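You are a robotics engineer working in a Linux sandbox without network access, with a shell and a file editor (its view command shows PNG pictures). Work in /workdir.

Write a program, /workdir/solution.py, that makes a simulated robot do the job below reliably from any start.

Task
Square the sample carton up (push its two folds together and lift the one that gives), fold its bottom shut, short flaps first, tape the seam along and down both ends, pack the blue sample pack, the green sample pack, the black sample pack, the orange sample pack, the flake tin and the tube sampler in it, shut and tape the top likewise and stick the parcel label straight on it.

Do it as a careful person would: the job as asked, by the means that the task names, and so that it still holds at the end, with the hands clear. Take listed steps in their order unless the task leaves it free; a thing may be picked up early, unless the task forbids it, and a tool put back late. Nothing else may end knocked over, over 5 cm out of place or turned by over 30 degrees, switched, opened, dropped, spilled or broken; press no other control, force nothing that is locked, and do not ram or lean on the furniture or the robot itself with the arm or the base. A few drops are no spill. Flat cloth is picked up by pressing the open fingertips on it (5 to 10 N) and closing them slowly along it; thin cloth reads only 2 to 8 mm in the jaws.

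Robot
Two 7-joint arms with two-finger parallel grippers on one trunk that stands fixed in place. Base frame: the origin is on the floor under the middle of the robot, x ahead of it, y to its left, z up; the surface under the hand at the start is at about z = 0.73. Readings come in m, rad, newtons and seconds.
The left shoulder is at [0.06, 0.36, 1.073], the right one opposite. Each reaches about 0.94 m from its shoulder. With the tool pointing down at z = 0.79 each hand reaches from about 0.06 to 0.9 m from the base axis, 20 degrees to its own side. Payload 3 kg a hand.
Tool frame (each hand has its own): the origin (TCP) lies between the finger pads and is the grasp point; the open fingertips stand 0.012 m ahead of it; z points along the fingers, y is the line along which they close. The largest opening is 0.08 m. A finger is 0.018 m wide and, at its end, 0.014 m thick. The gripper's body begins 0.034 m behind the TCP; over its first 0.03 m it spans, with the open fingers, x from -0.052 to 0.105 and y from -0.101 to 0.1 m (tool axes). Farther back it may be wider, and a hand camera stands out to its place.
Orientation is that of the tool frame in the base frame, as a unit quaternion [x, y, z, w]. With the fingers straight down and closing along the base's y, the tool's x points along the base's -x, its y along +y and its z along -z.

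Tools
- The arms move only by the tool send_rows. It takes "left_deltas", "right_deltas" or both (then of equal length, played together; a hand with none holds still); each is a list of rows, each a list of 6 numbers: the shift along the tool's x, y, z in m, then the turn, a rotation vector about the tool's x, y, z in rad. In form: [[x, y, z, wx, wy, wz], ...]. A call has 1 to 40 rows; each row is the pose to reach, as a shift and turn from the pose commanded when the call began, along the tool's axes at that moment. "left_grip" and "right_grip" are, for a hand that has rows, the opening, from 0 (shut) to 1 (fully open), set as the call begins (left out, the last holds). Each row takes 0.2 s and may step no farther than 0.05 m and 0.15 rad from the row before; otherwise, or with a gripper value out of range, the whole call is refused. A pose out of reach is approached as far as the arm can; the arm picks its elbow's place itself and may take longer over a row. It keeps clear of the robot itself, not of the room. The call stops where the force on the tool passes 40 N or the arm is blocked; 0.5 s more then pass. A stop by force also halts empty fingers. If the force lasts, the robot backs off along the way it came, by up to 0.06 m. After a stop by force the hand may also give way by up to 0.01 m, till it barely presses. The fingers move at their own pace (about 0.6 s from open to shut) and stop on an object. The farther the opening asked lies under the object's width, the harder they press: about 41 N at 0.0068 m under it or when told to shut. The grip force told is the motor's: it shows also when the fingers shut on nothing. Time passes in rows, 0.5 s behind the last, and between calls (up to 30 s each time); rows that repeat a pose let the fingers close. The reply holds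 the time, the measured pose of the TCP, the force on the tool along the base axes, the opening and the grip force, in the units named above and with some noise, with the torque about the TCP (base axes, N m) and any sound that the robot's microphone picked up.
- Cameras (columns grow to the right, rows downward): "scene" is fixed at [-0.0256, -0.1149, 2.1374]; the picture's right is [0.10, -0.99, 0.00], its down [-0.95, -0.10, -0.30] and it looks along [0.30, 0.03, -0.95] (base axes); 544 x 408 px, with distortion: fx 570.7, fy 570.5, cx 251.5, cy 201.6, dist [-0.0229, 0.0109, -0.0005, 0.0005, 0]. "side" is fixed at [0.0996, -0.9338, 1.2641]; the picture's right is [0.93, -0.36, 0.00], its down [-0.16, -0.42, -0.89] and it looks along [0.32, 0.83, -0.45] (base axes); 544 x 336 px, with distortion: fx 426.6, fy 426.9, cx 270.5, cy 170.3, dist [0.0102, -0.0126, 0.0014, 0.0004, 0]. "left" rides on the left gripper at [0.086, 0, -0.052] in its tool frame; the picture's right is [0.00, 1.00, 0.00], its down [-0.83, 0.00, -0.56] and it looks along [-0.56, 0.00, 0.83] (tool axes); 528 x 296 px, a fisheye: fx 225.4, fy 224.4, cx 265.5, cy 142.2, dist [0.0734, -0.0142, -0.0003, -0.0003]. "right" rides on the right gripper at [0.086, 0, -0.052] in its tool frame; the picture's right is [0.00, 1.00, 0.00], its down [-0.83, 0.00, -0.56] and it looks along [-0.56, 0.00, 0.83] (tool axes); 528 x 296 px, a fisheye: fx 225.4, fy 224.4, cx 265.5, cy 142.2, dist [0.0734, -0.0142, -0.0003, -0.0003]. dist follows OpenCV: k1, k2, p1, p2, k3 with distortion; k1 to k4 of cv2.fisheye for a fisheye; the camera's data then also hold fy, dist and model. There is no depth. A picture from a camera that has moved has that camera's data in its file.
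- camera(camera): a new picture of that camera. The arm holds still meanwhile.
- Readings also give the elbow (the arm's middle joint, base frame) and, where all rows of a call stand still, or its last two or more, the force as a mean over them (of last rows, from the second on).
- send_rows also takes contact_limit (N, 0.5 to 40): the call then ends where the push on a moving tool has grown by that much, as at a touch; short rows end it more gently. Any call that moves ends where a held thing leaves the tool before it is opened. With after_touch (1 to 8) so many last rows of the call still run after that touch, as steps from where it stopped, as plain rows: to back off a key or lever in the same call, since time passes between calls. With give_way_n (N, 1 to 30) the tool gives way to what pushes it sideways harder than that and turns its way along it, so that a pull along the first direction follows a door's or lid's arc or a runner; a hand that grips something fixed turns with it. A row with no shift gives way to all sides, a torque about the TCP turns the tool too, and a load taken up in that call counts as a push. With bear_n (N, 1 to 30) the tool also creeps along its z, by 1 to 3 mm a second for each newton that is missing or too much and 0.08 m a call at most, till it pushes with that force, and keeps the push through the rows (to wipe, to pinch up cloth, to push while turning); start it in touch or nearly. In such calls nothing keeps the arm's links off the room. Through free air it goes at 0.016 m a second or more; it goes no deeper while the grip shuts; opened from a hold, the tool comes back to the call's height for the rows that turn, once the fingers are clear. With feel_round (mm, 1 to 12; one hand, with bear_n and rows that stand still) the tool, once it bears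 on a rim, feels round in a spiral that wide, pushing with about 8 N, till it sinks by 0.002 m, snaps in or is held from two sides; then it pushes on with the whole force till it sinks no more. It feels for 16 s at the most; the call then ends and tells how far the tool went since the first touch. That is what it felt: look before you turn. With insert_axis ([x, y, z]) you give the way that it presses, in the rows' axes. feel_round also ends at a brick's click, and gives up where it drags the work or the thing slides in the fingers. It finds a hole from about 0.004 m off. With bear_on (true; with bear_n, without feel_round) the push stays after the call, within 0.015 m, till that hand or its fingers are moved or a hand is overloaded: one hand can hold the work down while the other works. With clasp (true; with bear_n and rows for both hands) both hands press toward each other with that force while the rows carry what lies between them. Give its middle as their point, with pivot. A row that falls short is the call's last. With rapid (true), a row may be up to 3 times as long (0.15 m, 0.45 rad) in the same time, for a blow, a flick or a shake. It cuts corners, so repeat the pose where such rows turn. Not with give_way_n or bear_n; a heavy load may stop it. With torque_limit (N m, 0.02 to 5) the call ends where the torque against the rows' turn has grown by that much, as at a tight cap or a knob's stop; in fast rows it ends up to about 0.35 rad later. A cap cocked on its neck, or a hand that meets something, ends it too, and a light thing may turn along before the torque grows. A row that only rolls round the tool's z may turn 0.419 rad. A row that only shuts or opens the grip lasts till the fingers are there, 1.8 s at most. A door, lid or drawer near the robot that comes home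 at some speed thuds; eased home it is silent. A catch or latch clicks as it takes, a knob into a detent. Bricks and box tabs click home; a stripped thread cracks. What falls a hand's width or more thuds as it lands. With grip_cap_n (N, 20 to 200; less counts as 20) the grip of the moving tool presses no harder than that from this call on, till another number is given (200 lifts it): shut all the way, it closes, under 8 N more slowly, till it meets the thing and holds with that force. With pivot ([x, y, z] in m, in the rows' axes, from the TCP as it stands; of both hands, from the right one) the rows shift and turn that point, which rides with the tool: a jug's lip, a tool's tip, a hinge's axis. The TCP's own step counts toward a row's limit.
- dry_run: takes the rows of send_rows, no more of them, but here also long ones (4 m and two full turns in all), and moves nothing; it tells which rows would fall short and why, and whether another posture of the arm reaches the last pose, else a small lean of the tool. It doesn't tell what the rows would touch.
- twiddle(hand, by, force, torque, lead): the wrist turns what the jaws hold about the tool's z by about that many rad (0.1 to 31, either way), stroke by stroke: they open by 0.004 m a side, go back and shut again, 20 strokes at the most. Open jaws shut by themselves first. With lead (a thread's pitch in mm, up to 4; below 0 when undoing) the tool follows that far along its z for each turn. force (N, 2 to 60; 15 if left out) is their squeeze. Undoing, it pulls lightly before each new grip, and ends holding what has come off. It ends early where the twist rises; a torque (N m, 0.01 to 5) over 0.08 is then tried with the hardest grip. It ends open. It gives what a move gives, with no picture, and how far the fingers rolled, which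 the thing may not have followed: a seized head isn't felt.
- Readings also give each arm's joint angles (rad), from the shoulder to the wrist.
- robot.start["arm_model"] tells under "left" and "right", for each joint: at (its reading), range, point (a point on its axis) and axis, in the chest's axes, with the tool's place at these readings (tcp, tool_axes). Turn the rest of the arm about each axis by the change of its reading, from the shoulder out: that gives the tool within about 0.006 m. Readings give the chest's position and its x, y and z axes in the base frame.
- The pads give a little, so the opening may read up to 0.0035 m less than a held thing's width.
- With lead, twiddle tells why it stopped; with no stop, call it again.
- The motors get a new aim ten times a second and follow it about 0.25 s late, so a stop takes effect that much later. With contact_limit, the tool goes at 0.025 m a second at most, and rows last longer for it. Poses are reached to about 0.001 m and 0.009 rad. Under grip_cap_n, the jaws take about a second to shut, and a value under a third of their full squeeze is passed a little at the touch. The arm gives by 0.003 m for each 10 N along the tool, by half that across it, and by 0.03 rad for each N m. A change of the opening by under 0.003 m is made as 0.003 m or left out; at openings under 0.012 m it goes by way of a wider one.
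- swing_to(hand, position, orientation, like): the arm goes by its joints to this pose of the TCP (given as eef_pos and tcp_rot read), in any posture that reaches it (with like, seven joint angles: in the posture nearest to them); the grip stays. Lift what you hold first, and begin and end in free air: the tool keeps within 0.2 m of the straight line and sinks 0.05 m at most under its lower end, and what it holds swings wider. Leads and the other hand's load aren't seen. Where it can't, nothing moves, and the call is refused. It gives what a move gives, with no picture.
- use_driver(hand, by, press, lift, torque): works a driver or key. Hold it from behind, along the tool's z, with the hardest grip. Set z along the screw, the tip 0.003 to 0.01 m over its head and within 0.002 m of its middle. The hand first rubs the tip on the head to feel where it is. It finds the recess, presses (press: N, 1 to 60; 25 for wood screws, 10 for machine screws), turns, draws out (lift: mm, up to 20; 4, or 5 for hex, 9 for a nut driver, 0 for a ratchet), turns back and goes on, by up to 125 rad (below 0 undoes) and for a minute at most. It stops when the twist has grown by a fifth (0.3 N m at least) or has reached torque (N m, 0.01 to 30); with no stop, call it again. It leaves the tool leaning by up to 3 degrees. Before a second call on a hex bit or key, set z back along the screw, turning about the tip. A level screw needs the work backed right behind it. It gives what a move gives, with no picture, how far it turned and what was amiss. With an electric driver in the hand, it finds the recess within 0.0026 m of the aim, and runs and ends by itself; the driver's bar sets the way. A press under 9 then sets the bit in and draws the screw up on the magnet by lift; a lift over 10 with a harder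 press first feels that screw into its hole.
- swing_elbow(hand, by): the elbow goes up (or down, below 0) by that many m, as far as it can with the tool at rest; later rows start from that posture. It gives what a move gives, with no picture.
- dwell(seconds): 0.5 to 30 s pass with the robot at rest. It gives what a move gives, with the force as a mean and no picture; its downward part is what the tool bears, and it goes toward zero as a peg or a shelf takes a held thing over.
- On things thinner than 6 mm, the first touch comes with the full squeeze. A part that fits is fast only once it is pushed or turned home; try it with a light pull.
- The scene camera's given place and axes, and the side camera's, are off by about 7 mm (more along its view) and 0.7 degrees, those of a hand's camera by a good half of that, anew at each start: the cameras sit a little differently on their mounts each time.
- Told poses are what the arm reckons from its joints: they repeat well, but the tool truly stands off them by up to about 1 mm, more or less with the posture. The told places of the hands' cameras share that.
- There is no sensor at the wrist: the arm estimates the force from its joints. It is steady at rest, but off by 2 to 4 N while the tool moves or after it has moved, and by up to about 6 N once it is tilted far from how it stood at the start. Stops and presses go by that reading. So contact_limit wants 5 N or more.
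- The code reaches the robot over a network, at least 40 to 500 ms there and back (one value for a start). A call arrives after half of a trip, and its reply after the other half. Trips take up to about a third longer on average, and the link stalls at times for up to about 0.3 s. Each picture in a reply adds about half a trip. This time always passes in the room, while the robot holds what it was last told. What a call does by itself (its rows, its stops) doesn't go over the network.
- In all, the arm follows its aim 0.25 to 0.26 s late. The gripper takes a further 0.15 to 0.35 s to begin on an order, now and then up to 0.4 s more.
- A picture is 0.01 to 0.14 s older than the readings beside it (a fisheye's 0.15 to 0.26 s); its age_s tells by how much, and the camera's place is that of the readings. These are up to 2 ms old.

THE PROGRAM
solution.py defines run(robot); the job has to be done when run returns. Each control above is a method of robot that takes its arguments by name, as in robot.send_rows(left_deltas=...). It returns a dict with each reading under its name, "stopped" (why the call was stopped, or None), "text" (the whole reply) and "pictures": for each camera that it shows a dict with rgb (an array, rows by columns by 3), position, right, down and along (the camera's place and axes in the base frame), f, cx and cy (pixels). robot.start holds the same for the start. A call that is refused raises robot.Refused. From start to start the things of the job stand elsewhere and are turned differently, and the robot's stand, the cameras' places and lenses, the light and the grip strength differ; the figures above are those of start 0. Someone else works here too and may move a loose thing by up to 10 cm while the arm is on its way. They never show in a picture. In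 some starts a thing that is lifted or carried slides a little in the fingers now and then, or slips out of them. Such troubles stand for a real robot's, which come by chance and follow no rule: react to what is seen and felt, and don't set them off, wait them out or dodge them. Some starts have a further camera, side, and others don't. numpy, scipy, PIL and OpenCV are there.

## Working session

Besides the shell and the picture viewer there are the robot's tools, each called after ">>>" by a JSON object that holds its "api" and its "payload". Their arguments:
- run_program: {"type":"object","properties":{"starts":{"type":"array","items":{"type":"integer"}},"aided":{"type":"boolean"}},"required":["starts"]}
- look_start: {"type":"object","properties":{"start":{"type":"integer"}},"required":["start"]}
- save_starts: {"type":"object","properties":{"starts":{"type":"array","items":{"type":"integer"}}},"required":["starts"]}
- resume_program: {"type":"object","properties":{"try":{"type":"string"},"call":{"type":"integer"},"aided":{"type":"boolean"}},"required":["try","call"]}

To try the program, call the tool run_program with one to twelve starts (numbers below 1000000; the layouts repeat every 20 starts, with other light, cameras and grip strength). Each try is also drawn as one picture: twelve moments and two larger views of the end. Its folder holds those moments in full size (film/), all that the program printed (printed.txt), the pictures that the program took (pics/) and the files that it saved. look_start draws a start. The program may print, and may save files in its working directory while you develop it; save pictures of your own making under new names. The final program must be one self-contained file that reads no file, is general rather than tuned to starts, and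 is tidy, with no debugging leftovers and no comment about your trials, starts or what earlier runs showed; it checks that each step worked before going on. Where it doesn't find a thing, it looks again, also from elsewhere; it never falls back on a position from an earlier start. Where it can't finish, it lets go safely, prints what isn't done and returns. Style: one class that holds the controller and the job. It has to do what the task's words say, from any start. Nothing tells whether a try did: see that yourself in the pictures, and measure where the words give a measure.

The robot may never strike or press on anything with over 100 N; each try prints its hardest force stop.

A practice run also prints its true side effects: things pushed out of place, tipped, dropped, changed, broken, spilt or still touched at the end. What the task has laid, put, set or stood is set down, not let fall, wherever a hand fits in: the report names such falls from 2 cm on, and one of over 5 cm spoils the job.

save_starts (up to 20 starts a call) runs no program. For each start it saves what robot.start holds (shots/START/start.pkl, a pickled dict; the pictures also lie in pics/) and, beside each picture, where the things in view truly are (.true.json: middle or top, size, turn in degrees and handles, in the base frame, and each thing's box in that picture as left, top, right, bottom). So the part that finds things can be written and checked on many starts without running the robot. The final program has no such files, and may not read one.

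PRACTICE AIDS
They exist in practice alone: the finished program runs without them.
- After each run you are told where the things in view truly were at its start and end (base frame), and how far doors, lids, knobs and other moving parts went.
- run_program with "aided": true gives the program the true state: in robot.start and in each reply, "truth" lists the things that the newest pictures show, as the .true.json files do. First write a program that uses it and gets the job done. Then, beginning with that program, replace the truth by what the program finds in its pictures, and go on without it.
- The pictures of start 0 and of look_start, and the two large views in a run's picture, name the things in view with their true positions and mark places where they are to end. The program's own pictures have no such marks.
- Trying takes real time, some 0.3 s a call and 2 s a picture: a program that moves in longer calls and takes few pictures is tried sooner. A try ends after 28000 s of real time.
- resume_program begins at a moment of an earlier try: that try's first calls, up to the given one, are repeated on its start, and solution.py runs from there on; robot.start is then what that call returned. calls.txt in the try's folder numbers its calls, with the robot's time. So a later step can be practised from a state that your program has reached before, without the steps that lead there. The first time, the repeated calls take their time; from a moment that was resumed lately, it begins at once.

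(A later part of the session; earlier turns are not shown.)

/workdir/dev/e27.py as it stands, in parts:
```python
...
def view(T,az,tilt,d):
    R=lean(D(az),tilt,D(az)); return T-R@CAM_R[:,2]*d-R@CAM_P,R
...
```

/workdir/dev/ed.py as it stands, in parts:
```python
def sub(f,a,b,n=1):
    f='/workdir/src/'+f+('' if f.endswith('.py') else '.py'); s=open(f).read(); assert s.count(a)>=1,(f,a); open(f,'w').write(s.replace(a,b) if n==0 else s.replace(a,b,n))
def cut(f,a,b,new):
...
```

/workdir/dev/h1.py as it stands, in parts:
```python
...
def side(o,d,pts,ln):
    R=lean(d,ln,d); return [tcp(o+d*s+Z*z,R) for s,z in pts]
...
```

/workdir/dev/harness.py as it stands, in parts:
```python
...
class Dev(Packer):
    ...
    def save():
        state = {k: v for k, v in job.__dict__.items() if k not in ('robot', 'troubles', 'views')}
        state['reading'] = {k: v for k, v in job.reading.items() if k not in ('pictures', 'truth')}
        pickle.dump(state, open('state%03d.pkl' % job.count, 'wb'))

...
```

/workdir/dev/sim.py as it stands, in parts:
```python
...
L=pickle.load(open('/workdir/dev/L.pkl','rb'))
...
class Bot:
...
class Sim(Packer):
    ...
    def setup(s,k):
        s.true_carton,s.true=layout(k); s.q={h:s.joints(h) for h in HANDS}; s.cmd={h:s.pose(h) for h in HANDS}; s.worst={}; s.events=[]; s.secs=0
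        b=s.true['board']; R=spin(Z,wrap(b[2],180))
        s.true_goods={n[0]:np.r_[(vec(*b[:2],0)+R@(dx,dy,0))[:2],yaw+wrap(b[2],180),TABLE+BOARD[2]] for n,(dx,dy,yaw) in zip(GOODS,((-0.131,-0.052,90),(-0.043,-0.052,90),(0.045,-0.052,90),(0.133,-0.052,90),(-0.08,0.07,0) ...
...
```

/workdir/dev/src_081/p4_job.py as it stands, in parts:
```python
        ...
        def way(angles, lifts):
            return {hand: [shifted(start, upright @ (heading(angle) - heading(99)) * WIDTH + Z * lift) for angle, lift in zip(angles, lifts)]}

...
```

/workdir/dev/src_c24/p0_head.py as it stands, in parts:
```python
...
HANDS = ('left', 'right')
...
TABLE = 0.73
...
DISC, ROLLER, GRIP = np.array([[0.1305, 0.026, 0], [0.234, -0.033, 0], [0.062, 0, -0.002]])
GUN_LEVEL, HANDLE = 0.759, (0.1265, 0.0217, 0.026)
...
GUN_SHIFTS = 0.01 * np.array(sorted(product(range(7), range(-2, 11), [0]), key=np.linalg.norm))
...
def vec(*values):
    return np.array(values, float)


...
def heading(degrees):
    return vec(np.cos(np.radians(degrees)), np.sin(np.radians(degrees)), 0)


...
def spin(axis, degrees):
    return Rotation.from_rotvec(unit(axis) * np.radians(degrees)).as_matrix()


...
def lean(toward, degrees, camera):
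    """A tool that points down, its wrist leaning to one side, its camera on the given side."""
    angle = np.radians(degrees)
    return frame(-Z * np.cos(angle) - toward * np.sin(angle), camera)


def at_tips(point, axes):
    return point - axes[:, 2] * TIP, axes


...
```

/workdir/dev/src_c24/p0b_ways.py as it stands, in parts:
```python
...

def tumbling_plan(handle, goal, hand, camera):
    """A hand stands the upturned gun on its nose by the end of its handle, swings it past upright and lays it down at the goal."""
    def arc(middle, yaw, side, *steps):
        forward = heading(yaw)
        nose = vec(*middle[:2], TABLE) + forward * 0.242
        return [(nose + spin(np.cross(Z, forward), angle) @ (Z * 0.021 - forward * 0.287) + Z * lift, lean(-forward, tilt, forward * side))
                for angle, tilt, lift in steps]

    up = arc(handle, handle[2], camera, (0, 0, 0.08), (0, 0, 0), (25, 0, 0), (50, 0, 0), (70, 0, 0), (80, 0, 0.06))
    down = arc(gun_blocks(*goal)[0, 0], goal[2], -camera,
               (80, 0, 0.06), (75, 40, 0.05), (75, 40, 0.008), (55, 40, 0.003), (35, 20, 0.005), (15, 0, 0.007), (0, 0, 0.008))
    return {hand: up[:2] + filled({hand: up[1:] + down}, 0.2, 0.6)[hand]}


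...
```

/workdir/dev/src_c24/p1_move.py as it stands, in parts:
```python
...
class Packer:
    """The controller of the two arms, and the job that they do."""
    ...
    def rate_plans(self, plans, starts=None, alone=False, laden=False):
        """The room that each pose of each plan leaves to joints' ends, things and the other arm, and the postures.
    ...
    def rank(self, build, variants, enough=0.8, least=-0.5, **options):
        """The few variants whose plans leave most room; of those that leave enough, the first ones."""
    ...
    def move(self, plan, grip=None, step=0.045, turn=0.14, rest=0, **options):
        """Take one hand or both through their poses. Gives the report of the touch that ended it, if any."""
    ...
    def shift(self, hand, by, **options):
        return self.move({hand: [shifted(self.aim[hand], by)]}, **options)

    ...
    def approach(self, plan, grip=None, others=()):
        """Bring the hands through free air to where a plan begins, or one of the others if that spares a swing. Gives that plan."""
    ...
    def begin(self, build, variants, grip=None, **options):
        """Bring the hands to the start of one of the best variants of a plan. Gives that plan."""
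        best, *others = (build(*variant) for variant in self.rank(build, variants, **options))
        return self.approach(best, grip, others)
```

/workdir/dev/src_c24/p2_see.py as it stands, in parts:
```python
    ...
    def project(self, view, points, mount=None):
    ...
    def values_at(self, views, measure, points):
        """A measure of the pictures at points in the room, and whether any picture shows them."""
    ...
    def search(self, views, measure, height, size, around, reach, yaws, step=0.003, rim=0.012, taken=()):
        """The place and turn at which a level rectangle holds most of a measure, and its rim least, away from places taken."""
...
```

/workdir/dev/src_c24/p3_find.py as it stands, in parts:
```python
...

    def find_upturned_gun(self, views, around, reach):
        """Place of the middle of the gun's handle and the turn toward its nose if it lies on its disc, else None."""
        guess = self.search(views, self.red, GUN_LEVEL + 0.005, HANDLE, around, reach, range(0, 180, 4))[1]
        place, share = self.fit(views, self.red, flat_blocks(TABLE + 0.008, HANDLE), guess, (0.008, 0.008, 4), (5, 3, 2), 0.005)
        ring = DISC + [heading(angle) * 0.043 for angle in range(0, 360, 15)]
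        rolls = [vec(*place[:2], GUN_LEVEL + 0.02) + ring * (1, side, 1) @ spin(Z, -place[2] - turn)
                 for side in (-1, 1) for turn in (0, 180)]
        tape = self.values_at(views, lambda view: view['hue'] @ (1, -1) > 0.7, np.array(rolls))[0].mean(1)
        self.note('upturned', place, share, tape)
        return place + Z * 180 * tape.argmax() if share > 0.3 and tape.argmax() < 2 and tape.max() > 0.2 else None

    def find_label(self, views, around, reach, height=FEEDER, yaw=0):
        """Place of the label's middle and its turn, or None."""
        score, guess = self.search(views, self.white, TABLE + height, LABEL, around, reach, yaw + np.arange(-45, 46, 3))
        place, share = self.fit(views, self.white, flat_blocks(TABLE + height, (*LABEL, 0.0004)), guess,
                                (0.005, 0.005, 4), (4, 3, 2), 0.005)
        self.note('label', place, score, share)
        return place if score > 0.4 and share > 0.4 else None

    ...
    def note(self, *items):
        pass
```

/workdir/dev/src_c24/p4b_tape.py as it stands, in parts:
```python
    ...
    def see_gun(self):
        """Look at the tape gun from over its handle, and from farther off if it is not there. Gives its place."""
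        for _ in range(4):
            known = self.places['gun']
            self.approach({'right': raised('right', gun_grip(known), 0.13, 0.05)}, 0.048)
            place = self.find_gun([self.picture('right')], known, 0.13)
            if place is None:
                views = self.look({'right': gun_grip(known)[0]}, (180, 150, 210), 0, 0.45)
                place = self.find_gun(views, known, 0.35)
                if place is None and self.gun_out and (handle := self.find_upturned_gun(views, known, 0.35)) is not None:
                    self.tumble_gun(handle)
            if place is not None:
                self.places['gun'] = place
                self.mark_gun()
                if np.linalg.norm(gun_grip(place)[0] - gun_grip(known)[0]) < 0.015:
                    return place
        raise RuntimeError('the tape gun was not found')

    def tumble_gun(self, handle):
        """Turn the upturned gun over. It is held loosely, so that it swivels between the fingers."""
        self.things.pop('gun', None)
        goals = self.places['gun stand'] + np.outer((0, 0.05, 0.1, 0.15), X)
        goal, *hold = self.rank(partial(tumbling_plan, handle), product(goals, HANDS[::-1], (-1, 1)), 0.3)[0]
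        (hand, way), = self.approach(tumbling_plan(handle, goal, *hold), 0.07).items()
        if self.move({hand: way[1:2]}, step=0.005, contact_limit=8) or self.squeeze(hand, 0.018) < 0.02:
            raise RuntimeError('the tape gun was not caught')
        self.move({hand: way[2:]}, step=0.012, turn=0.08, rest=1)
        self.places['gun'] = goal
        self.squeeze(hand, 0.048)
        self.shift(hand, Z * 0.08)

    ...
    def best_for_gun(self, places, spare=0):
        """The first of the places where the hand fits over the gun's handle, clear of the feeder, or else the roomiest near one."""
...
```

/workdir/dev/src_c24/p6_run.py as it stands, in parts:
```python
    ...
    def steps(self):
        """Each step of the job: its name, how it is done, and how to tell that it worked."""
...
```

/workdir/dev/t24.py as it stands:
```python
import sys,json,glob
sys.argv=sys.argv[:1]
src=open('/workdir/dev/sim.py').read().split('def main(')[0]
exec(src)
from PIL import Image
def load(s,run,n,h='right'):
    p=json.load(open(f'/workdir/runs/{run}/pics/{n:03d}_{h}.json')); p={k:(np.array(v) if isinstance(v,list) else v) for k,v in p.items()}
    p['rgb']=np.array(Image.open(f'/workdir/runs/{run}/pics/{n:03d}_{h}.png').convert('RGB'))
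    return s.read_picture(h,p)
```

View /workdir/v/out.png

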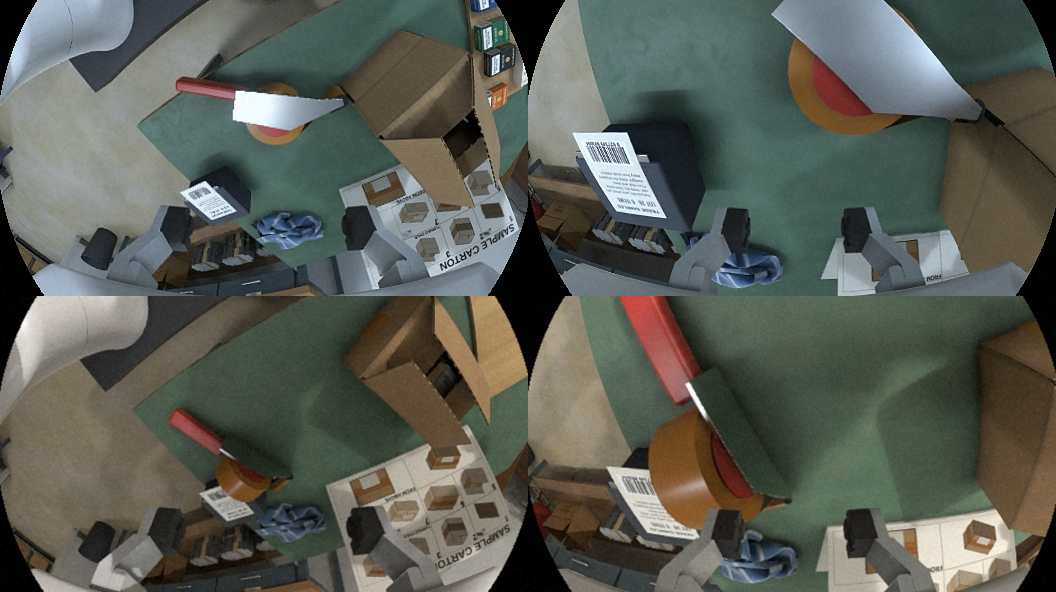

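```bash
cd /workdir; cat > dev/t24b.py <<'E'
exec(open('/workdir/dev/t24.py').read())
def mk(k,carton):
    s=Sim(Bot(k)); s.setup(k); s.steps()[0][1]()
    s.carton=np.array(carton,float); s.mark_carton() if hasattr(s,'mark_carton') else None
    s.places['gun home']=s.places['gun']; s.places['gun stand']=s.best_for_gun(s.places['gun home'] + GUN_SHIFTS, 0.006)
    return s
if __name__=='__main__':
  for k,handle,carton in ((13,vec(0.289,-0.284,50.4),(0.506,0.057,20,90,45,45,87,87,0.9115)),(7,vec(0.335,-0.372,18.5),(0.42,0.061,26,90,47,47,87,87,0.834))):
    s=mk(k,carton); print(k,s.places,list(s.things)); s.things.pop('gun',None)
    goals = s.places['gun stand'] + np.outer((0, 0.05, 0.1, 0.15), X)
    for goal,hand,cam in product(goals[::3],HANDS[::-1],(-1,1)):
        p=tumbling_plan(handle,goal,hand,cam); r,q=s.rate_plans([p],alone=True)
        print(goal,hand,cam,r[:,0].round(1))
    print(np.array([w[0] for w in p[hand]]))
E
grep -n "def " src/p4_job.py src/p2_see.py src/p3_find.py src/p6_run.py | cut -d: -f1,3- | tr '\n' ';' | sed 's/src\///g; s/    def //g'; echo; sed -n 1,36p src/p4_job.py; python3 dev/t24b.py; sed -n 84,99p src/p1_move.py; sed -n 1,60p src/p6_run.py
```

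```text
p4_job.py:survey(self):;p4_job.py:mark_things(self):;p4_job.py:mark_gun(self):;p4_job.py:rate_places(self, stages, places, bar=-3, laden=False):;p4_job.py:choose_place(self, rate, near, margin, best=None, most=-1):;p4_job.py:off_gun(self, place):;p4_job.py:off_goods(self, place):;p4_job.py:carton_axes(self):;p4_job.py:expect(self, part, value):;p4_job.py:fit_carton(self, views, guess, turns=range(-24, 25, 6), loose=1):;p4_job.py:see_carton(self):;p4_job.py:confirm_carton(self, hands):;p4_job.py:make_room(self):;p4_job.py:    gap(lying, points):;p4_job.py:    best(places, enough, least):;p4_job.py:drag(self, goal):;p4_job.py:square_up(self):;p4_job.py:overbend(self, hand, corner):;p4_job.py:    pose(angle, lift):;p4_job.py:stand_up(self):;p4_job.py:work(self, works, seconds=0.5, angle=None, goal=None, slow=0.008):;p4_job.py:face_carton(self):;p4_job.py:slide_for(self, stages, holds, margin=lambda place: 1, laden=False):;p4_job.py:    slide(place):;p4_job.py:    rate(places, bar):;p4_job.py:bend_flaps(self, work, seconds, angle, slow=0.008):;p4_job.py:spread_long_flaps(self):;p4_job.py:spread_short_flaps(self):;p4_job.py:fold_short_flaps(self):;p4_job.py:fold_long_flaps(self):;p4_job.py:fold_top(self):;p2_see.py:read_picture(self, name, picture):;p2_see.py:camera_pose(self, view, mount=None):;p2_see.py:project(self, view, points, mount=None):;p2_see.py:sample(image, pixels):;p2_see.py:values_at(self, views, measure, points):;p2_see.py:hued(view, hue, spread):;p2_see.py:brown(self, view):;p2_see.py:search(self, views, measure, height, size, around, reach, yaws, step=0.003, rim=0.012, taken=()):;p2_see.py:outline_points(self, view, blocks, mount, spacing):;p2_see.py:block_points(blocks, owners, places):;p2_see.py:edge_offsets(self, view, image, pixels, out, reach):;p2_see.py:fit(self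, views, measure, shape, start, spread, reaches=(8, 5, 3, 2), spacing=0.008, calibrate=False):;p2_see.py:    mount(view, trial):;p2_see.py:        misses(trial):;p3_find.py:seek(self, views, measure, shape, start, reach, turns, step=0.01):;p3_find.py:painted(view, *paints):;p3_find.py:foreign(self, view):;p3_find.py:red(self, view):;p3_find.py:white(self, view):;p3_find.py:picture(self, hand):;p3_find.py:look(self, targets, azimuths, tilt, distance):;p3_find.py:    build(azimuth):;p3_find.py:find_flat_carton(self, views, around, reach):;p3_find.py:by_slit(self, views, lying):;p3_find.py:find_board(self, views, around):;p3_find.py:    covered(view):;p3_find.py:find_goods(self, views, item, around, reach, foot=None):;p3_find.py:    looks(view):;p3_find.py:find_gun(self, views, around, reach):;p3_find.py:find_upturned_gun(self, views, around, reach):;p3_find.py:find_label(self, views, around, reach, height=FEEDER, yaw=0):;p3_find.py:find_leaflet(self, views, around):;p3_find.py:note(self, *items):;p6_run.py:steps(self):;p6_run.py:    flaps_between(flaps, low, high):;p6_run.py:back_off(self):;p6_run.py:let_go(self):;p6_run.py:attempt(self, name, step, worked):;p6_run.py:run(self):;

    # ------------------------------------------------------------------ surveying

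    def survey(self):
        """Find the flat carton, fit the hand cameras' seats on its outline, and find what stands around it."""
        for ahead in (0.47, 0.38, 0.58):
            self.approach({hand: [(vec(ahead, 0, 1.23) + OUTWARD[hand] * 0.22, lean(X, 15, -X))] for hand in HANDS}, 0.08)
            above = [self.picture(hand) for hand in HANDS]
            guess = self.find_flat_carton(above, vec(ahead + 0.08, -0.05), 0.3)
            if guess is None:
                continue
            middle = vec(*guess[:2], TABLE) + heading(guess[2]) * WIDTH / 2
            views = self.look({hand: middle + OUTWARD[hand] * 0.27 for hand in HANDS}, (180, 150, 120, 90), 0, 0.3)
            views += self.look(dict.fromkeys(HANDS, middle), (98, 125), 0, 0.42)
            fit = partial(self.fit, views, self.brown, carton_shape,
                          spread=(0.02, 0.02, 5, 0.01), reaches=(9, 6, 4, 3, 2, 2), calibrate=True)
            carton, share = fit(self.by_slit(views[2:], fit(guess)[0]))
            self.note('flat', carton, share, self.mount)
            self.places = {'board': self.find_board(above[:1] + views[:1], middle + Y * 0.3),
                           'gun': self.find_gun(views[1::2], middle - Y * 0.25, 0.2),
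                           'label': self.find_label(above[1:] + views[1:2], middle - Y * 0.42, 0.2)}
            if share > 0.6 and all(place is not None for place in self.places.values()):
                self.places['leaflet'] = self.find_leaflet(above, vec(self.places['board'][0] + 0.225, middle[1] + 0.05))
                self.places['gun stand'] = self.places['gun'] + Y * 0.025
                self.note(self.places)
                self.carton = self.former = carton
                return self.mark_things()

    def mark_things(self):
        """Put blocks round the things that the arms have to keep clear of."""
        label = self.places['label']
        self.things.update(board=flat_blocks(TABLE, (*BOARD[:2], 0.04))(*self.places['board']),
                           feeder=flat_blocks(TABLE, (0.14, 0.12, FEEDER))(*(label + heading(label[2]) * 0.02)),
                           leaflet=leaflet_blocks(*self.places['leaflet'], 0.15))
        self.mark_gun()

13 {'board': array([ 0.5  ,  0.372, -2.   ]), 'gun': array([ 0.518, -0.256,  1.   ]), 'label': array([ 0.492, -0.42 ,  0.   ]), 'leaflet': array([ 0.707,  0.051, -2.   ]), 'gun stand': array([ 0.518, -0.216,  1.   ]), 'gun home': array([ 0.518, -0.256,  1.   ])} ['table', 'stand', 'board', 'feeder', 'leaflet', 'gun']
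[ 0.518 -0.216  1.   ] right -1 [-2.   0.1 -2.   0.2  0.6  1.   0.7  0.5  0.4  0.3  0.2  0.  -0.1 -0.1 -0.2 -0.4 -0.5]
[ 0.518 -0.216  1.   ] right 1 [-2.   0.1 -2.   0.2  0.6  1.   0.7 -2.  -2.  -2.  -2.  -2.  -2.  -2.  -2.  -2.  -2. ]
[ 0.518 -0.216  1.   ] left -1 [ 0.3  0.3  0.3  0.3 -2.  -2.   0.1  0.1  0.2 -2.  -2.  -2.  -2.  -2.  -2.  -2.  -2. ]
[ 0.518 -0.216  1.   ] left 1 [-0.6  0.5  0.3  1.   1.   1.   1.   1.   0.8 -2.   1.   1.   1.   1.   1.   1.   1. ]
[ 0.668 -0.216  1.   ] right -1 [-2.   0.1 -2.   0.2  0.6  1.   0.7  0.7  0.8  0.9  0.6  0.3  0.2 -0.  -0.1 -0.3 -0.5]
[ 0.668 -0.216  1.   ] right 1 [-2.   0.1 -2.   0.2  0.6  1.   0.7 -2.  -2.  -2.  -2.  -2.  -2.  -2.  -2.  -2.  -2. ]
[ 0.668 -0.216  1.   ] left -1 [ 0.3  0.3  0.3  0.3 -2.  -2.   0.1  0.2 -2.  -2.  -2.  -2.  -2.   0.1 -0.  -0.1 -0.3]
[ 0.668 -0.216  1.   ] left 1 [-0.6  0.5  0.3  1.   1.   1.   1.   0.9 -2.  -2.  -2.  -2.  -2.   1.   1.   1.   0.8]
[[ 0.26  -0.319  0.831]
 [ 0.26  -0.319  0.751]
 [ 0.283 -0.291  0.87 ]
 [ 0.336 -0.227  0.963]
 [ 0.393 -0.158  1.007]
 [ 0.425 -0.12   1.076]
 [ 0.508 -0.15   1.076]
 [ 0.591 -0.18   1.076]
 [ 0.675 -0.21   1.076]
 [ 0.758 -0.24   1.076]
 [ 0.745 -0.24   1.069]
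 [ 0.733 -0.241  1.063]
 [ 0.733 -0.241  1.021]
 [ 0.64  -0.242  0.98 ]
 [ 0.564 -0.244  0.917]
 [ 0.515 -0.244  0.832]
 [ 0.5   -0.245  0.759]]
7 {'board': array([0.442, 0.348, 0.027]), 'gun': array([ 0.477, -0.238,  0.07 ]), 'label': array([ 0.507, -0.405, -2.933]), 'leaflet': array([ 0.655,  0.001, -2.156]), 'gun stand': array([ 0.487, -0.238,  0.07 ]), 'gun home': array([ 0.477, -0.238,  0.07 ])} ['table', 'stand', 'board', 'feeder', 'leaflet', 'gun']
[ 0.487 -0.238  0.07 ] right -1 [-2.   0.2  0.   0.9  1.   1.   1.   1.   1.   1.   1.   1.   1.   1.   0.4  0.2  0.4  0.3]
[ 0.487 -0.238  0.07 ] right 1 [-2.  -2.  -2.   0.3  0.6  0.7  0.3  0.3 -2.  -2.  -2.  -2.  -2.  -2.  -2.  -2.  -2.  -2. ]
[ 0.487 -0.238  0.07 ] left -1 [-1.3 -0.6 -0.4  0.6 -2.  -2.  -2.  -2.  -2.  -2.  -2.  -2.  -2.  -2.  -2.  -2.  -2.  -2. ]
[ 0.487 -0.238  0.07 ] left 1 [-1.1 -0.3 -0.2  0.6 -2.  -2.  -2.  -2.  -2.  -2.  -2.   1.   1.   1.   1.   1.   1.   1. ]
[ 0.637 -0.238  0.07 ] right -1 [-2.   0.2  0.   0.9  1.   1.   1.   1.   0.9  0.9  0.9  0.9  0.9  0.8  0.9  0.8  0.6 -0.1]
[ 0.637 -0.238  0.07 ] right 1 [-2.  -2.  -2.   0.3  0.6  0.7  0.3  0.3 -2.  -2.  -2.  -2.  -2.  -2.  -2.  -2.  -2.  -2. ]
[ 0.637 -0.238  0.07 ] left -1 [-1.3 -0.6 -0.4  0.6 -2.  -2.  -2.  -2.  -2.  -2.  -2.  -2.  -2.  -2.  -2.  -2.  -2.  -2. ]
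[ 0.637 -0.238  0.07 ] left 1 [-1.1 -0.3 -0.2  0.6 -2.  -2.  -2.  -2.  -2.  -2.  -2.  -2.  -2.  -2.   1.   1.   1.  -0.1]
[[ 0.292 -0.386  0.831]
 [ 0.292 -0.386  0.751]
 [ 0.326 -0.375  0.87 ]
 [ 0.405 -0.349  0.963]
 [ 0.49  -0.32   1.007]
 [ 0.537 -0.304  1.076]
 [ 0.575 -0.296  1.076]
 [ 0.613 -0.288  1.076]
 [ 0.65  -0.28   1.076]
 [ 0.688 -0.272  1.076]
 [ 0.726 -0.264  1.076]
 [ 0.714 -0.264  1.069]
 [ 0.701 -0.264  1.063]
 [ 0.701 -0.264  1.021]
 [ 0.608 -0.264  0.98 ]
 [ 0.532 -0.264  0.917]
 [ 0.483 -0.264  0.832]
 [ 0.468 -0.264  0.759]]
    def freedom(self, hand, postures):
        """How far from awkward the postures are, from 0 to 1. Other joints make up for one at its end, but not for the elbow."""
        low, high = self.arms[hand]['range'].T
        _, _, upper_roll, elbow, _, wrist, _ = postures.T
        return np.minimum.reduce([np.clip(np.minimum(postures - low, high - postures).min(1) / 0.3, 0.3, 1), (high[3] - elbow) / 0.3,
                                  (elbow - 0.65) / 0.3, (wrist + 0.1) / 0.5, (2.2 - np.abs(upper_roll)) / 0.8])

    def balls(self, hand, postures):
        """Middles of the balls that fill the hand and the arm; the last is the elbow."""
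        at, turned, points, lines = self.forward(hand, postures)
        forearm = lines[:, 4] * np.sign(((points[:, 4] - points[:, 3]) * lines[:, 4]).sum(1, keepdims=True))
        links = [points[:, 5] - forearm * back - lines[:, 5] * inward * OUTWARD[hand][1] for back, inward, _ in ARM_BALLS]
        links += [points[:, 2] * 0.6 + points[:, 1] * 0.4, points[:, 3]]
        return np.concatenate([at[:, None] + HAND_BALLS[:, :3] @ turned.transpose(0, 2, 1), np.stack(links, 1)], 1)

    def radii(self, hand, laden=False):
    # ------------------------------------------------------------------ the job

    def steps(self):
        """Each step of the job: its name, how it is done, and how to tell that it worked."""
        def flaps_between(flaps, low, high):
            return lambda: low < self.carton[flaps].min() and self.carton[flaps].max() < high

        return [
            ('finding the things', self.survey, lambda: self.carton is not None),
            ('squaring the carton up', self.square_up, lambda: self.carton[CORNER] > 75),
            ('standing it up', self.stand_up, lambda: len(self.carton) > RIM),
            ('spreading the long bottom flaps', self.spread_long_flaps, flaps_between(LONG, -135, -25)),
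            ('folding the short bottom flaps', self.fold_short_flaps, flaps_between(SHORT, 45, 135)),
            ('folding the long bottom flaps', self.fold_long_flaps, flaps_between(LONG, 25, 135)),
            ('taping the bottom', self.tape_seam, self.is_taped),
            ('turning the carton over', self.turn_over, lambda: self.carton[RIM] < WALL + FLAP / 2),
            ('spreading the long top flaps', self.spread_long_flaps, flaps_between(LONG, -135, -25)),
            ('spreading the short top flaps', self.spread_short_flaps, flaps_between(SHORT, -135, -25)),
            *((f'packing the {name}', partial(self.pack, index), partial(self.is_packed, index)) for index, (name, *_) in enumerate(GOODS)),
            ('shutting the top', self.fold_top, flaps_between(LONG, 25, 135)),
            ('taping the top', self.tape_seam, self.is_taped),
            ('laying the label on', self.lay_label, lambda: self.label_on_carton() is not None),
            ('pressing the label down straight', self.press_label, self.is_labelled),
            ('putting the tape gun back', self.draw_gun_home, self.is_gun_home)]

    def back_off(self):
        """Bring the hands clear, one after the other lest they lift the carton, and put the gun back. An idle hand opens."""
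        self.aim = {hand: self.pose(hand) for hand in HANDS}
        for hand, pose in list(self.aim.items()):
            away = unit((pose[0] - self.aim[OTHER[hand]][0]) * (1, 1, 0)) * 0.008 - pose[1][:, 2] * 0.015
            grip = None if hand in self.held else min(self.opening(hand) + 0.015, 0.08)
            with suppress(*self.troubles):
                self.move({hand: raised(hand, shifted(pose, away), 0, 0.06)}, grip, 0.01)
        for action in (*[self.put_gun_back] * 3, *(partial(self.park, hand) for hand in HANDS)):
            with suppress(*self.troubles):
                action()

    def let_go(self):
        """Set down what a hand still holds where it was taken."""
        for hand in [hand for hand, thing in self.held.items() if thing != 'gun']:
            self.move(portion(self.approach({hand: self.way_back}), 1), step=0.005, contact_limit=7)
            self.release(hand, min(self.opening(hand) + 0.015, 0.08))

    def attempt(self, name, step, worked):
        """Do a step till it has worked. After a trouble, back off and look at the carton anew."""
        for _ in range(8):
            troubled = False
            try:
                if 'gun' in self.held.values():
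                    self.put_gun_back()
                step()
            except self.troubles as trouble:
                print(f'Trouble in {name}: {trouble}')
                self.note('TROUBLE', name, trouble)
                troubled = True
                self.back_off()
            with suppress(*self.troubles):
                if troubled and self.carton is not None:
                    self.see_carton()
                if worked():
```

```bash
cd /workdir; grep -n "    def look" -A16 src/p3_find.py | cut -d- -f2-; grep -n "    def search" -A26 src/p2_see.py | cut -d- -f2-;  grep -n "    def red" -A3 src/p3_find.py; grep -n "things\[" src/*.py | cut -c1-190; grep -n "    def expect" -A8 src/p4_job.py; cat > dev/t24c.py <<'E'
exec(open('/workdir/dev/t24.py').read())
ims=[]
for run,k,n0,n in (('091_start213',13,592,594),('091_start213',13,583,585),('091_start207',7,725,727),('091_start207',7,721,723)):
    s=Packer(Bot(k)); s.reading['right_opening']=0.048; s.note=lambda *a: print('   ',*a)
    v0,v=load(s,run,n0),load(s,run,n); g=L[k]['places']['gun']
    s.note=lambda *a: print('   ',*a) or setattr(s,'pl',a[1])
    s.find_upturned_gun([v],g,0.35); pl=s.pl
    im=cv2.resize(v['rgb'],None,fx=3,fy=3,interpolation=cv2.INTER_CUBIC)
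    f=heading(pl[2]); l=np.cross(Z,f)
    pts=np.array([vec(*pl[:2],TABLE+0.034)+f*a+l*b for a in np.linspace(-.063,.063,12) for b in (-.011,.011)])
    top=np.array([vec(*pl[:2],TABLE+0.105)+f*(0.125+a)+l*b for a in (-.02,0,.02) for b in (-.012,0,.012)])
    for p in s.project(v,pts): cv2.circle(im,tuple(int(x) for x in p*3+1),2,(0,255,255),-1)
    for p in s.project(v,top): cv2.circle(im,tuple(int(x) for x in p*3+1),2,(0,0,255),-1)
    print([s.values_at([w],lambda view: view['hue'] @ (1, -1) > 0.7,top)[0].mean() for w in (v0,v)])
    red=cv2.resize((s.red(v).clip(0,1)*255).astype(np.uint8),None,fx=3,fy=3)
    ims.append(np.hstack([im[180:620,450:1100],np.dstack([red]*3)[180:620,450:1100]]))
Image.fromarray(np.vstack(ims)).resize((975,1320)).save('/workdir/v/out.png')
E
python3 dev/t24c.py
```

```text
42:    def look(self, targets, azimuths, tilt, distance):
        """Views of a target for each hand that has one, from the first side that is well within reach (mirrored for the right hand)."""
        def build(azimuth):
            return {hand: [viewpoint(target, azimuth * OUTWARD[hand][1], tilt, distance)] for hand, target in targets.items()}

        self.begin(build, zip(azimuths), 0.08)
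        return [self.picture(hand) for hand in targets]

    def find_flat_carton(self, views, around, reach):
        """Middle of the lower long wall and the turn toward the fold that gives, perhaps the wrong way round, or None."""
        size = (LENGTH + WIDTH + CARD, WALL + 2 * FLAP)
        score, (x, y, yaw) = self.search(views, self.brown, TABLE + 0.008, size, around, reach, range(0, 180, 3), 0.005, 0.015)
        return self.by_slit(views, vec(*(vec(x, y, 0) - heading(yaw) * WIDTH / 2)[:2], yaw, 2)) if score > 0.45 else None

    def by_slit(self, views, lying):
        """The flat carton the right way round: the slit between its upper flaps lies nearer to the fold that stays."""
        middle = vec(*lying[:2], TABLE + 0.008) + heading(lying[2]) * WIDTH / 2
-
79:        def looks(view):
            return self.painted(view, *paints, 'white') + self.painted(view, *paints) * 0.15 / least * (paint != 'white')

        taken = [place for other, place in self.goods.items() if other != name and place is not None]
        score, guess = self.search(views, looks, (foot or TABLE + BOARD[2]) + size[2], size, around, reach, range(0, 180, 5),
                                   rim=0.009, taken=taken)
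        on_board, in_carton = (meets(vec(*guess[:2], 1), -Z[None], flat_blocks(TABLE, outline)(*middle[:3]))[0]
                               for outline, middle in ((BOARD, self.places['board']), ((LENGTH, WIDTH, WALL), self.carton)))
        if in_carton != bool(foot):
            return None
        foot = foot or TABLE + BOARD[2] * on_board
        place, share = self.fit(views, self.foreign, flat_blocks(foot, size), guess, (0.005, 0.005, 4), (4, 3, 2), 0.005)
        spots = np.array(list(product(*np.outer(size[:2], np.linspace(-0.45, 0.45, 12)), [0])))
        top = vec(*place[:2], foot + size[2]) + spots @ spin(Z, -place[2])
        marked = self.values_at(views, lambda view: self.painted(view, *paints), top)[0].mean()
        self.note(name, place, score, share, marked)
        return np.r_[place, foot] if score > 0.58 * sure and share > 0.45 * sure and marked > least * sure else None
65:    def search(self, views, measure, height, size, around, reach, yaws, step=0.003, rim=0.012, taken=()):
        """The place and turn at which a level rectangle holds most of a measure, and its rim least, away from places taken."""
        span = np.arange(0, reach + np.hypot(*size[:2]) / 2 + rim, step)
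        span = np.r_[-span[:0:-1], span]
        grid = np.stack(np.broadcast_arrays(around[0] + span, around[1] + span[:, None], height), -1)
        values, seen = self.values_at(views, measure, grid)
        layers = np.dstack([values * seen, seen]).astype(np.float32)
        inner = tuple(2 * int(s / step / 2) + 1 for s in size[:2])
        outer = tuple(n + 2 * int(round(rim / step)) for n in inner)
        middle, best = len(span) // 2, (-np.inf, None)
        for yaw in yaws:
            turned = cv2.warpAffine(layers, cv2.getRotationMatrix2D((middle, middle), yaw, 1), layers.shape[:2])
            inside = cv2.boxFilter(turned, -1, inner, normalize=False)
            border = cv2.boxFilter(turned, -1, outer, normalize=False) - inside
            score = inside[..., 0] / np.prod(inner) - border[..., 0] / np.maximum(border[..., 1], 1)
            score[np.hypot(span, span[:, None]) > reach] = -np.inf
            places = around[:2] + heading(yaw)[:2] * span[:, None] + heading(yaw + 90)[:2] * span[:, None, None]
            for place in taken:
                score[np.linalg.norm(places - place[:2], axis=2) < 0.04] = -np.inf
            if score.max() > best[0]:
                best = (score.max(), vec(*places.reshape(-1, 2)[score.argmax()], yaw))
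        return best

    def outline_points(self, view, blocks, mount, spacing):
        """Points on the blocks' outline in a view: block, place in it, pixel, and the way out there."""
        owners, places, runs = [], [], []
        for owner, halves in enumerate(blocks[:, 4]):
33:    def red(self, view):
34-        return np.clip((view['hue'][..., 0] - 0.45) / 0.3, 0, 1) * np.clip((view['hue'][..., 1] + 0.35) / 0.2, 0, 1)
35-
36-    def white(self, view):
src/p4_job.py:41:        self.things['gun'] = np.array([*roll, body])
src/p4_job.py:311:        self.things['board'] = flat_blocks(TABLE, BOARD)(*self.places['board'])
src/p4b_tape.py:43:            gaps = distances(at + HAND_BALLS[:, :3] @ axes.T, self.things['feeder']) - HAND_BALLS[:, 3]
src/p4b_tape.py:46:        del self.things['gun']
src/p4b_tape.py:80:        del self.things['gun']
86:    def expect(self, part, value):
87-        """The next moves are to change the carton so; the next look tells whether they did."""
88-        self.former, self.carton = self.carton, self.carton.copy()
89-        self.carton[part] = value
90-
91-    def fit_carton(self, views, guess, turns=range(-24, 25, 6), loose=1):
92-        """Fit the carton where it is expected and, if it is loose and not there, wherever it may have been moved."""
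93-        folds = (3, 10, 10, 10, 10, 1e-6) if len(guess) > RIM else (8 if guess[CORNER] > 5 else 0.01,)
94-        fit = partial(self.fit, views, self.brown, carton_shape, spread=np.r_[vec(0.01, 0.01, 4) * loose, folds], reaches=(10, 6, 4, 3, 2))
    upturned [ 0.289 -0.284 50.402] 0.4411764705882353 [0.167 0.    0.    0.   ]
[np.float64(0.0), np.float64(0.0)]
    upturned [ 0.298 -0.262 58.005] 0.3188405797101449 [0.042 0.    0.    0.   ]
[np.float64(0.0), np.float64(0.0)]
    upturned [ 0.34  -0.371 19.751] 0.7681159420289855 [0.742 0.    0.376 0.   ]
[np.float64(0.0), np.float64(0.6666666666666666)]
    upturned [ 0.334 -0.353 16.406] 0.21052631578947367 [0.667 0.    0.271 0.   ]
[np.float64(0.2222222222222222), np.float64(0.7777777777777778)]
```

View /workdir/v/out.png

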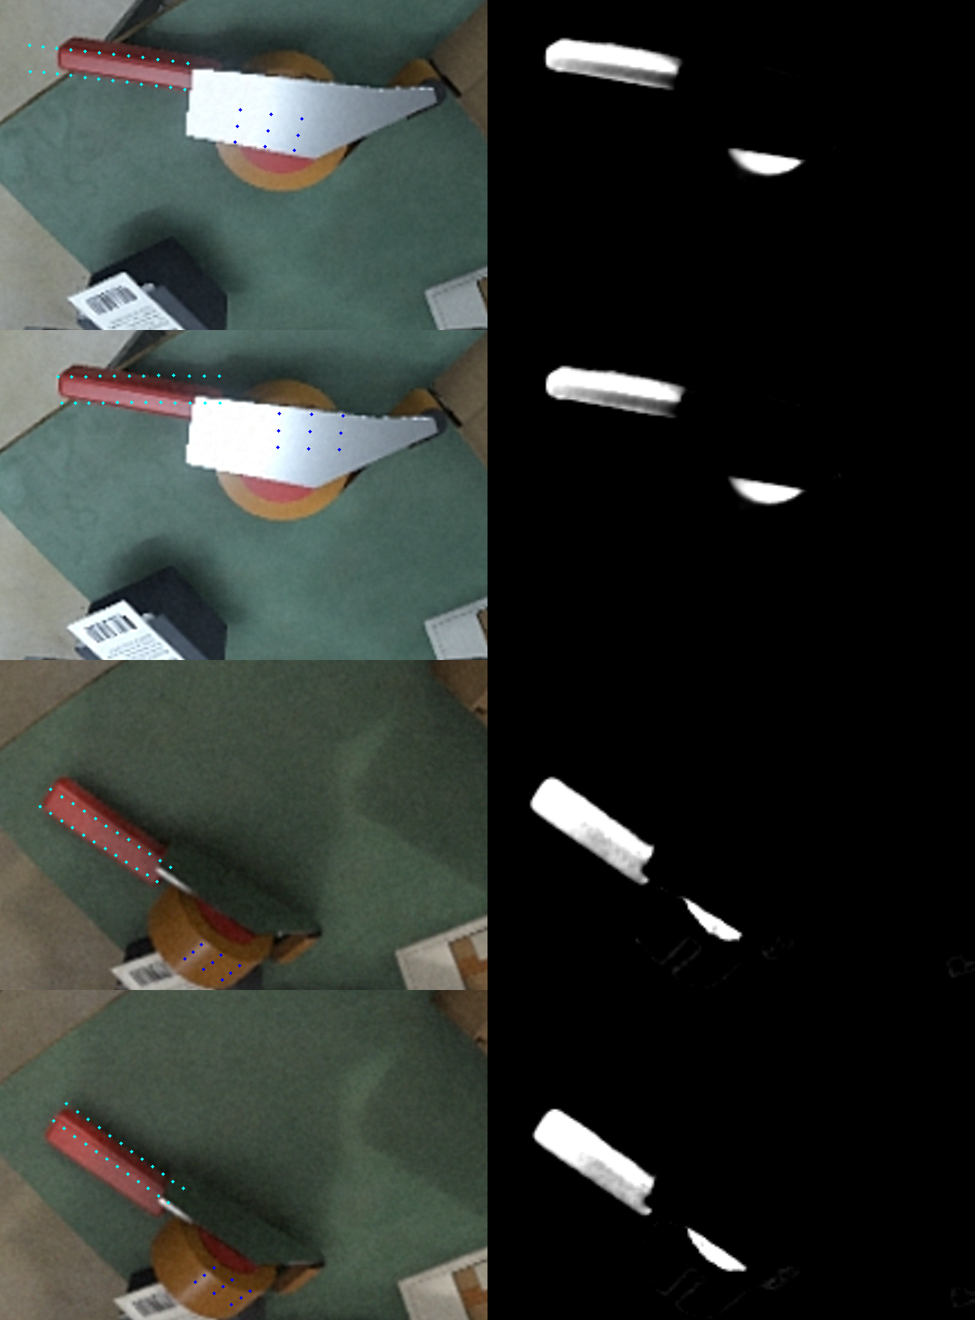

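```bash
cd /workdir; cat > dev/e24.py <<'E'
exec(open('/workdir/dev/ed.py').read())
import re
def rep(f,a,b):
    t=open('/workdir/src/'+f).read(); assert t.count(a)==1,(f,a,t.count(a)); open('/workdir/src/'+f,'w').write(t.replace(a,b))
def between(f,a,z,new):
    t=open('/workdir/src/'+f).read(); i=t.index(a); j=t.index(z,i); open('/workdir/src/'+f,'w').write(t[:i]+new+t[j:])
between('p3_find.py','    def find_upturned_gun','    def find_label','''    def find_fallen_gun(self, views, around, reach):
        """Whether the gun stands 'on edge' or lies 'upturned' (else None), and its handle's middle and the turn toward its nose."""
        def tape_at(spots, turn):
            points = vec(*place[:2], GUN_LEVEL) + np.array(spots) @ spin(Z, -place[2] - turn)
            return self.values_at(views, lambda view: view['hue'] @ (1, -1) > 0.8, points)[0].mean()

        score, place = self.search(views, self.red, TABLE + 0.022, (0.1, 0.026), around, reach, range(0, 180, 2))
        ring = DISC + [heading(angle) * 0.043 + Z * 0.02 for angle in range(0, 360, 10)]
        crown = list(product(np.linspace(0.115, 0.15, 5), np.linspace(-0.014, 0.014, 5), [0.076]))
        turn = max((0, 180), key=lambda turn: tape_at([*ring, *ring * (1, -1, 1), *crown], turn))
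        on_edge, upturned, upright = (tape_at(spots, turn) for spots in (crown, ring * (1, -1, 1), ring))
        self.note('fallen', place, score, turn, on_edge, upturned, upright)
        lie = 'on edge' if on_edge > 0.6 else 'upturned' if upturned > max(upright, 0.12) else None
        return lie if score > 0.45 else None, place + Z * turn + heading(place[2] + turn) * 0.012

''')
rep('p4b_tape.py','''                if place is None and self.gun_out and (handle := self.find_upturned_gun(views, known, 0.35)) is not None:
                    self.tumble_gun(handle)
''','''                if place is None and self.gun_out:
                    lie, handle = self.find_fallen_gun(views, known, 0.35)
                    if lie:
                        self.things.pop('gun', None)
                        (self.tip_gun if lie == 'on edge' else self.tumble_gun)(handle)
''')
rep('p4b_tape.py','''        for _ in range(4):
            known = self.places['gun']''','''        for _ in range(5):
            known = self.places['gun']''')
between('p4b_tape.py','    def tumble_gun','        if self.move({hand: way[1:2]}','''    def tip_gun(self, handle):
        """Push the gun that stands on edge over, by the top of its roll."""
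        (hand, way), = self.begin(partial(tipping_plan, handle), product(HANDS[::-1], (1, -1), (0, 20), (-1, 1)), 0, enough=0.3).items()
        if self.move({hand: way[1:2]}, step=0.005, contact_limit=8):
            raise RuntimeError('the finger did not get beside the tape gun')
        self.move({hand: way[2:3]}, step=0.005, contact_limit=15)
        self.shift(hand, Z * 0.08)

    def tumble_gun(self, handle):
        """Turn the upturned gun over. It is held loosely, so that it swivels between the fingers."""
        goals = self.places['gun stand'] + list(product((0, 0.05, 0.1, 0.15), (0, 0.04), (0, -20, 20)))
        goal, *hold = self.rank(partial(tumbling_plan, handle), product(goals, (0, 20), HANDS[::-1], (-1, 1)), 0.3)[0]
        (hand, way), = self.approach(tumbling_plan(handle, goal, *hold), 0.07).items()
''')
rep('p0b_ways.py','def tumbling_plan(handle, goal, hand, camera):','''def tipping_plan(handle, hand, side, pitch, camera):
    """A shut hand comes down beside the roll of the gun that stands on edge and pushes it to one side."""
    forward, aside = heading(handle[2]), heading(handle[2] + 90 * side)
    roll, axes = vec(*handle[:2], TABLE + 0.09) + forward * 0.125, lean(forward, pitch, forward * camera)
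    return {hand: [at_tips(roll + aside * across + Z * height, axes) for across, height in ((-0.06, 0.07), (-0.06, 0), (0.035, 0.004))]}


def tumbling_plan(handle, goal, pitch, hand, camera):''')
rep('p0b_ways.py','''    up = arc(handle, handle[2], camera, (0, 0, 0.08), (0, 0, 0), (25, 0, 0), (50, 0, 0), (70, 0, 0), (80, 0, 0.06))''',
'''    up = arc(handle, handle[2], camera,
             (0, -pitch, 0.06), (0, -pitch, 0.0002 * pitch), (25, -pitch, 0), (50, 0, 0), (70, 0, 0), (80, 0, 0.06))''')
E
python3 dev/e24.py && cat > dev/t24d.py <<'E'
exec(open('/workdir/dev/t24b.py').read().split("if __name__")[0])
import multiprocessing as mp
def A(a):
    run,k,ns=a; out=[]
    s=Packer(Bot(k)); s.reading['right_opening']=0.048; s.note=lambda *a: out.append(a)
    for n in ns: out.append(s.find_fallen_gun([load(s,run,n)],L[k]['places']['gun'],0.35))
    return '\n'.join(map(str,out))
def B(a):
    k,handle,what=a; out=[]; t=time.time()
    s=mk(k,(0.506,0.057,20,90,45,45,87,87,0.9115)); s.things.pop('gun',None); s.gun_out=True
    s.note=lambda *a: out.append(a); sq=s.squeeze; s.squeeze=lambda h,w: sq(h,w) and 0.022
    try: getattr(s,what)(handle)
    except Exception as e: out.append(repr(e))
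    return f'{k} {handle} {what} {time.time()-t:.0f}s {out} {s.events} {s.worst}'
with mp.Pool(8) as p:
    ra=p.map_async(A,[('091_start213',13,(585,590,594)),('091_start207',7,(719,723,727))])
    rb=p.map_async(B,[(13,vec(0.3,-0.268,51),'tumble_gun'),(7,vec(0.338,-0.368,19),'tip_gun'),(7,vec(0.335,-0.33,10),'tumble_gun'),(7,vec(0.3,-0.2,-30),'tumble_gun'),(7,vec(0.45,-0.2,90),'tumble_gun'),(7,vec(0.5,-0.25,170),'tumble_gun'),(7,vec(0.3,-0.25,-20),'tip_gun'),(7,vec(0.55,-0.2,140),'tip_gun')],1)
    print(*ra.get(),*rb.get(),sep='\n')
E
nproc; timeout 100 python3 dev/t24d.py
```

```text
2
('fallen', array([ 0.292, -0.278, 48.   ]), np.float64(0.683421432721093), 0, np.float64(0.0), np.float64(0.17399088541666666), np.float64(0.0))
('upturned', array([ 0.3  , -0.269, 48.   ]))
('fallen', array([ 0.292, -0.278, 50.   ]), np.float64(0.6935328360559162), 0, np.float64(0.0), np.float64(0.1189236111111111), np.float64(0.0))
(None, array([ 0.3  , -0.268, 50.   ]))
('fallen', array([ 0.292, -0.278, 48.   ]), np.float64(0.6924423044578796), 0, np.float64(0.032109375), np.float64(0.19444444444444445), np.float64(0.0))
('upturned', array([ 0.3  , -0.269, 48.   ]))
('fallen', array([ 0.323, -0.368, 20.   ]), np.float64(0.5107020334362582), 0, np.float64(0.675703125), np.float64(0.5788031684027778), np.float64(0.2708333333333333))
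('on edge', array([ 0.334, -0.363, 20.   ]))
('fallen', array([ 0.324, -0.37 , 18.   ]), np.float64(0.5100396739112006), 0, np.float64(0.6226171875), np.float64(0.5207790798611112), np.float64(0.3169487847222222))
('on edge', array([ 0.335, -0.366, 18.   ]))
('fallen', array([ 0.324, -0.37 , 18.   ]), np.float64(0.5158853391404906), 0, np.float64(0.6466796875), np.float64(0.5091688368055556), np.float64(0.33154296875))
('on edge', array([ 0.335, -0.366, 18.   ]))
13 [ 0.3   -0.268 51.   ] tumble_gun 6s [('rank', (array([ 0.518, -0.176, 21.   ]), 0, 'left', 1), array([0.404, 0.642, 0.038, 0.038])), ('elbow', array([[ 0.895,  0.852,  0.44 ,  1.571, -0.453,  0.822, -0.737]]), array([[ 1.139,  0.795,  0.144,  1.586, -0.147,  0.772, -0.906]])), ('elbow', array([ 1.139,  0.795,  0.144,  1.586, -0.147,  0.772, -0.906]))] [] {'arms': (np.float64(0.09205908607401114), 'h16-h6', 'tumble_gun<B<mapstar'), 'joint': (np.float64(0.028058413926488824), 'l4', 'glide<approach<begin'), 'thing': (np.float64(0.02822342100803593), 'lh0-feeder', 'tumble_gun<B<mapstar')}
7 [ 0.338 -0.368 19.   ] tip_gun 3s [('rank', ('right', 1, 0, -1), array([0.832, 0.3  , 1.   , 0.911]))] [] {'arms': (np.float64(0.13294548602393486), 'a1-a1', 'glide<approach<begin'), 'joint': (np.float64(0.02774594365922729), 'r4', 'tip_gun<B<mapstar'), 'thing': (np.float64(0.061000408384584974), 'rh4-feeder', 'tip_gun<B<mapstar')}
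7 [ 0.335 -0.33  10.   ] tumble_gun 9s [('rank', (array([  0.487,  -0.198, -19.93 ]), 20, 'right', -1), array([0.13 , 0.13 , 0.13 , 0.105]))] [] {'arms': (np.float64(0.13294548602393486), 'a1-a1', 'glide<approach<begin'), 'joint': (np.float64(0.003150928478001669), 'r4', 'glide<approach<tumble_gun'), 'thing': (np.float64(0.05373359260039074), 'rh12-table', 'tumble_gun<B<mapstar')}
7 [  0.3  -0.2 -30. ] tumble_gun 9s [('rank', (array([  0.487,  -0.198, -19.93 ]), 20, 'right', 1), array([0.257, 0.257, 0.257, 0.257]))] [] {'arms': (np.float64(0.13294548602393486), 'a1-a1', 'glide<approach<begin'), 'joint': (np.float64(0.0069874947035819535), 'r4', 'tumble_gun<B<mapstar'), 'thing': (np.float64(0.036335287147066526), 'rh13-table', 'tumble_gun<B<mapstar')}
7 [ 0.45 -0.2  90.  ] tumble_gun 7s [('rank', (array([ 0.487, -0.198, 20.07 ]), 0, 'left', 1), array([0.869, 0.3  , 0.844, 0.249]))] [] {'arms': (np.float64(0.07190520162690175), 'h16-a1', 'tumble_gun<B<mapstar'), 'joint': (np.float64(0.028180709889541068), 'l4', 'glide<approach<begin'), 'thing': (np.float64(0.0446588955952204), 'lh12-feeder', 'tumble_gun<B<mapstar')}
7 [  0.5   -0.25 170.  ] tumble_gun 9s [('rank', (array([  0.487,  -0.238, -19.93 ]), 20, 'right', -1), array([-0.044, -0.044, -0.044, -0.044]))] [] {'arms': (np.float64(0.13294548602393486), 'a1-a1', 'glide<approach<begin'), 'joint': (np.float64(0.0013305063798424665), 'r4', 'tumble_gun<B<mapstar'), 'thing': (np.float64(-0.010297527960767243), 'rh6-feeder', 'tumble_gun<B<mapstar')}
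7 [  0.3   -0.25 -20.  ] tip_gun 3s [('rank', ('right', 1, 0, -1), array([0.396, 0.396, 1.   , 1.   ]))] [] {'arms': (np.float64(0.13294548602393486), 'a1-a1', 'glide<approach<begin'), 'joint': (np.float64(0.011195258341386039), 'r4', 'tip_gun<B<mapstar'), 'thing': (np.float64(0.07516520747584651), 'rh12-feeder', 'tip_gun<B<mapstar')}
7 [  0.55  -0.2  140.  ] tip_gun 3s [('rank', ('right', 1, 0, -1), array([0.932, 0.92 , 1.   , 0.659]))] [] {'arms': (np.float64(0.13294548602393486), 'a1-a1', 'glide<approach<begin'), 'joint': (np.float64(0.028180709889541068), 'l4', 'glide<approach<begin'), 'thing': (np.float64(0.13243215312342108), 'rh13-leaflet', 'tip_gun<B<mapstar')}
```

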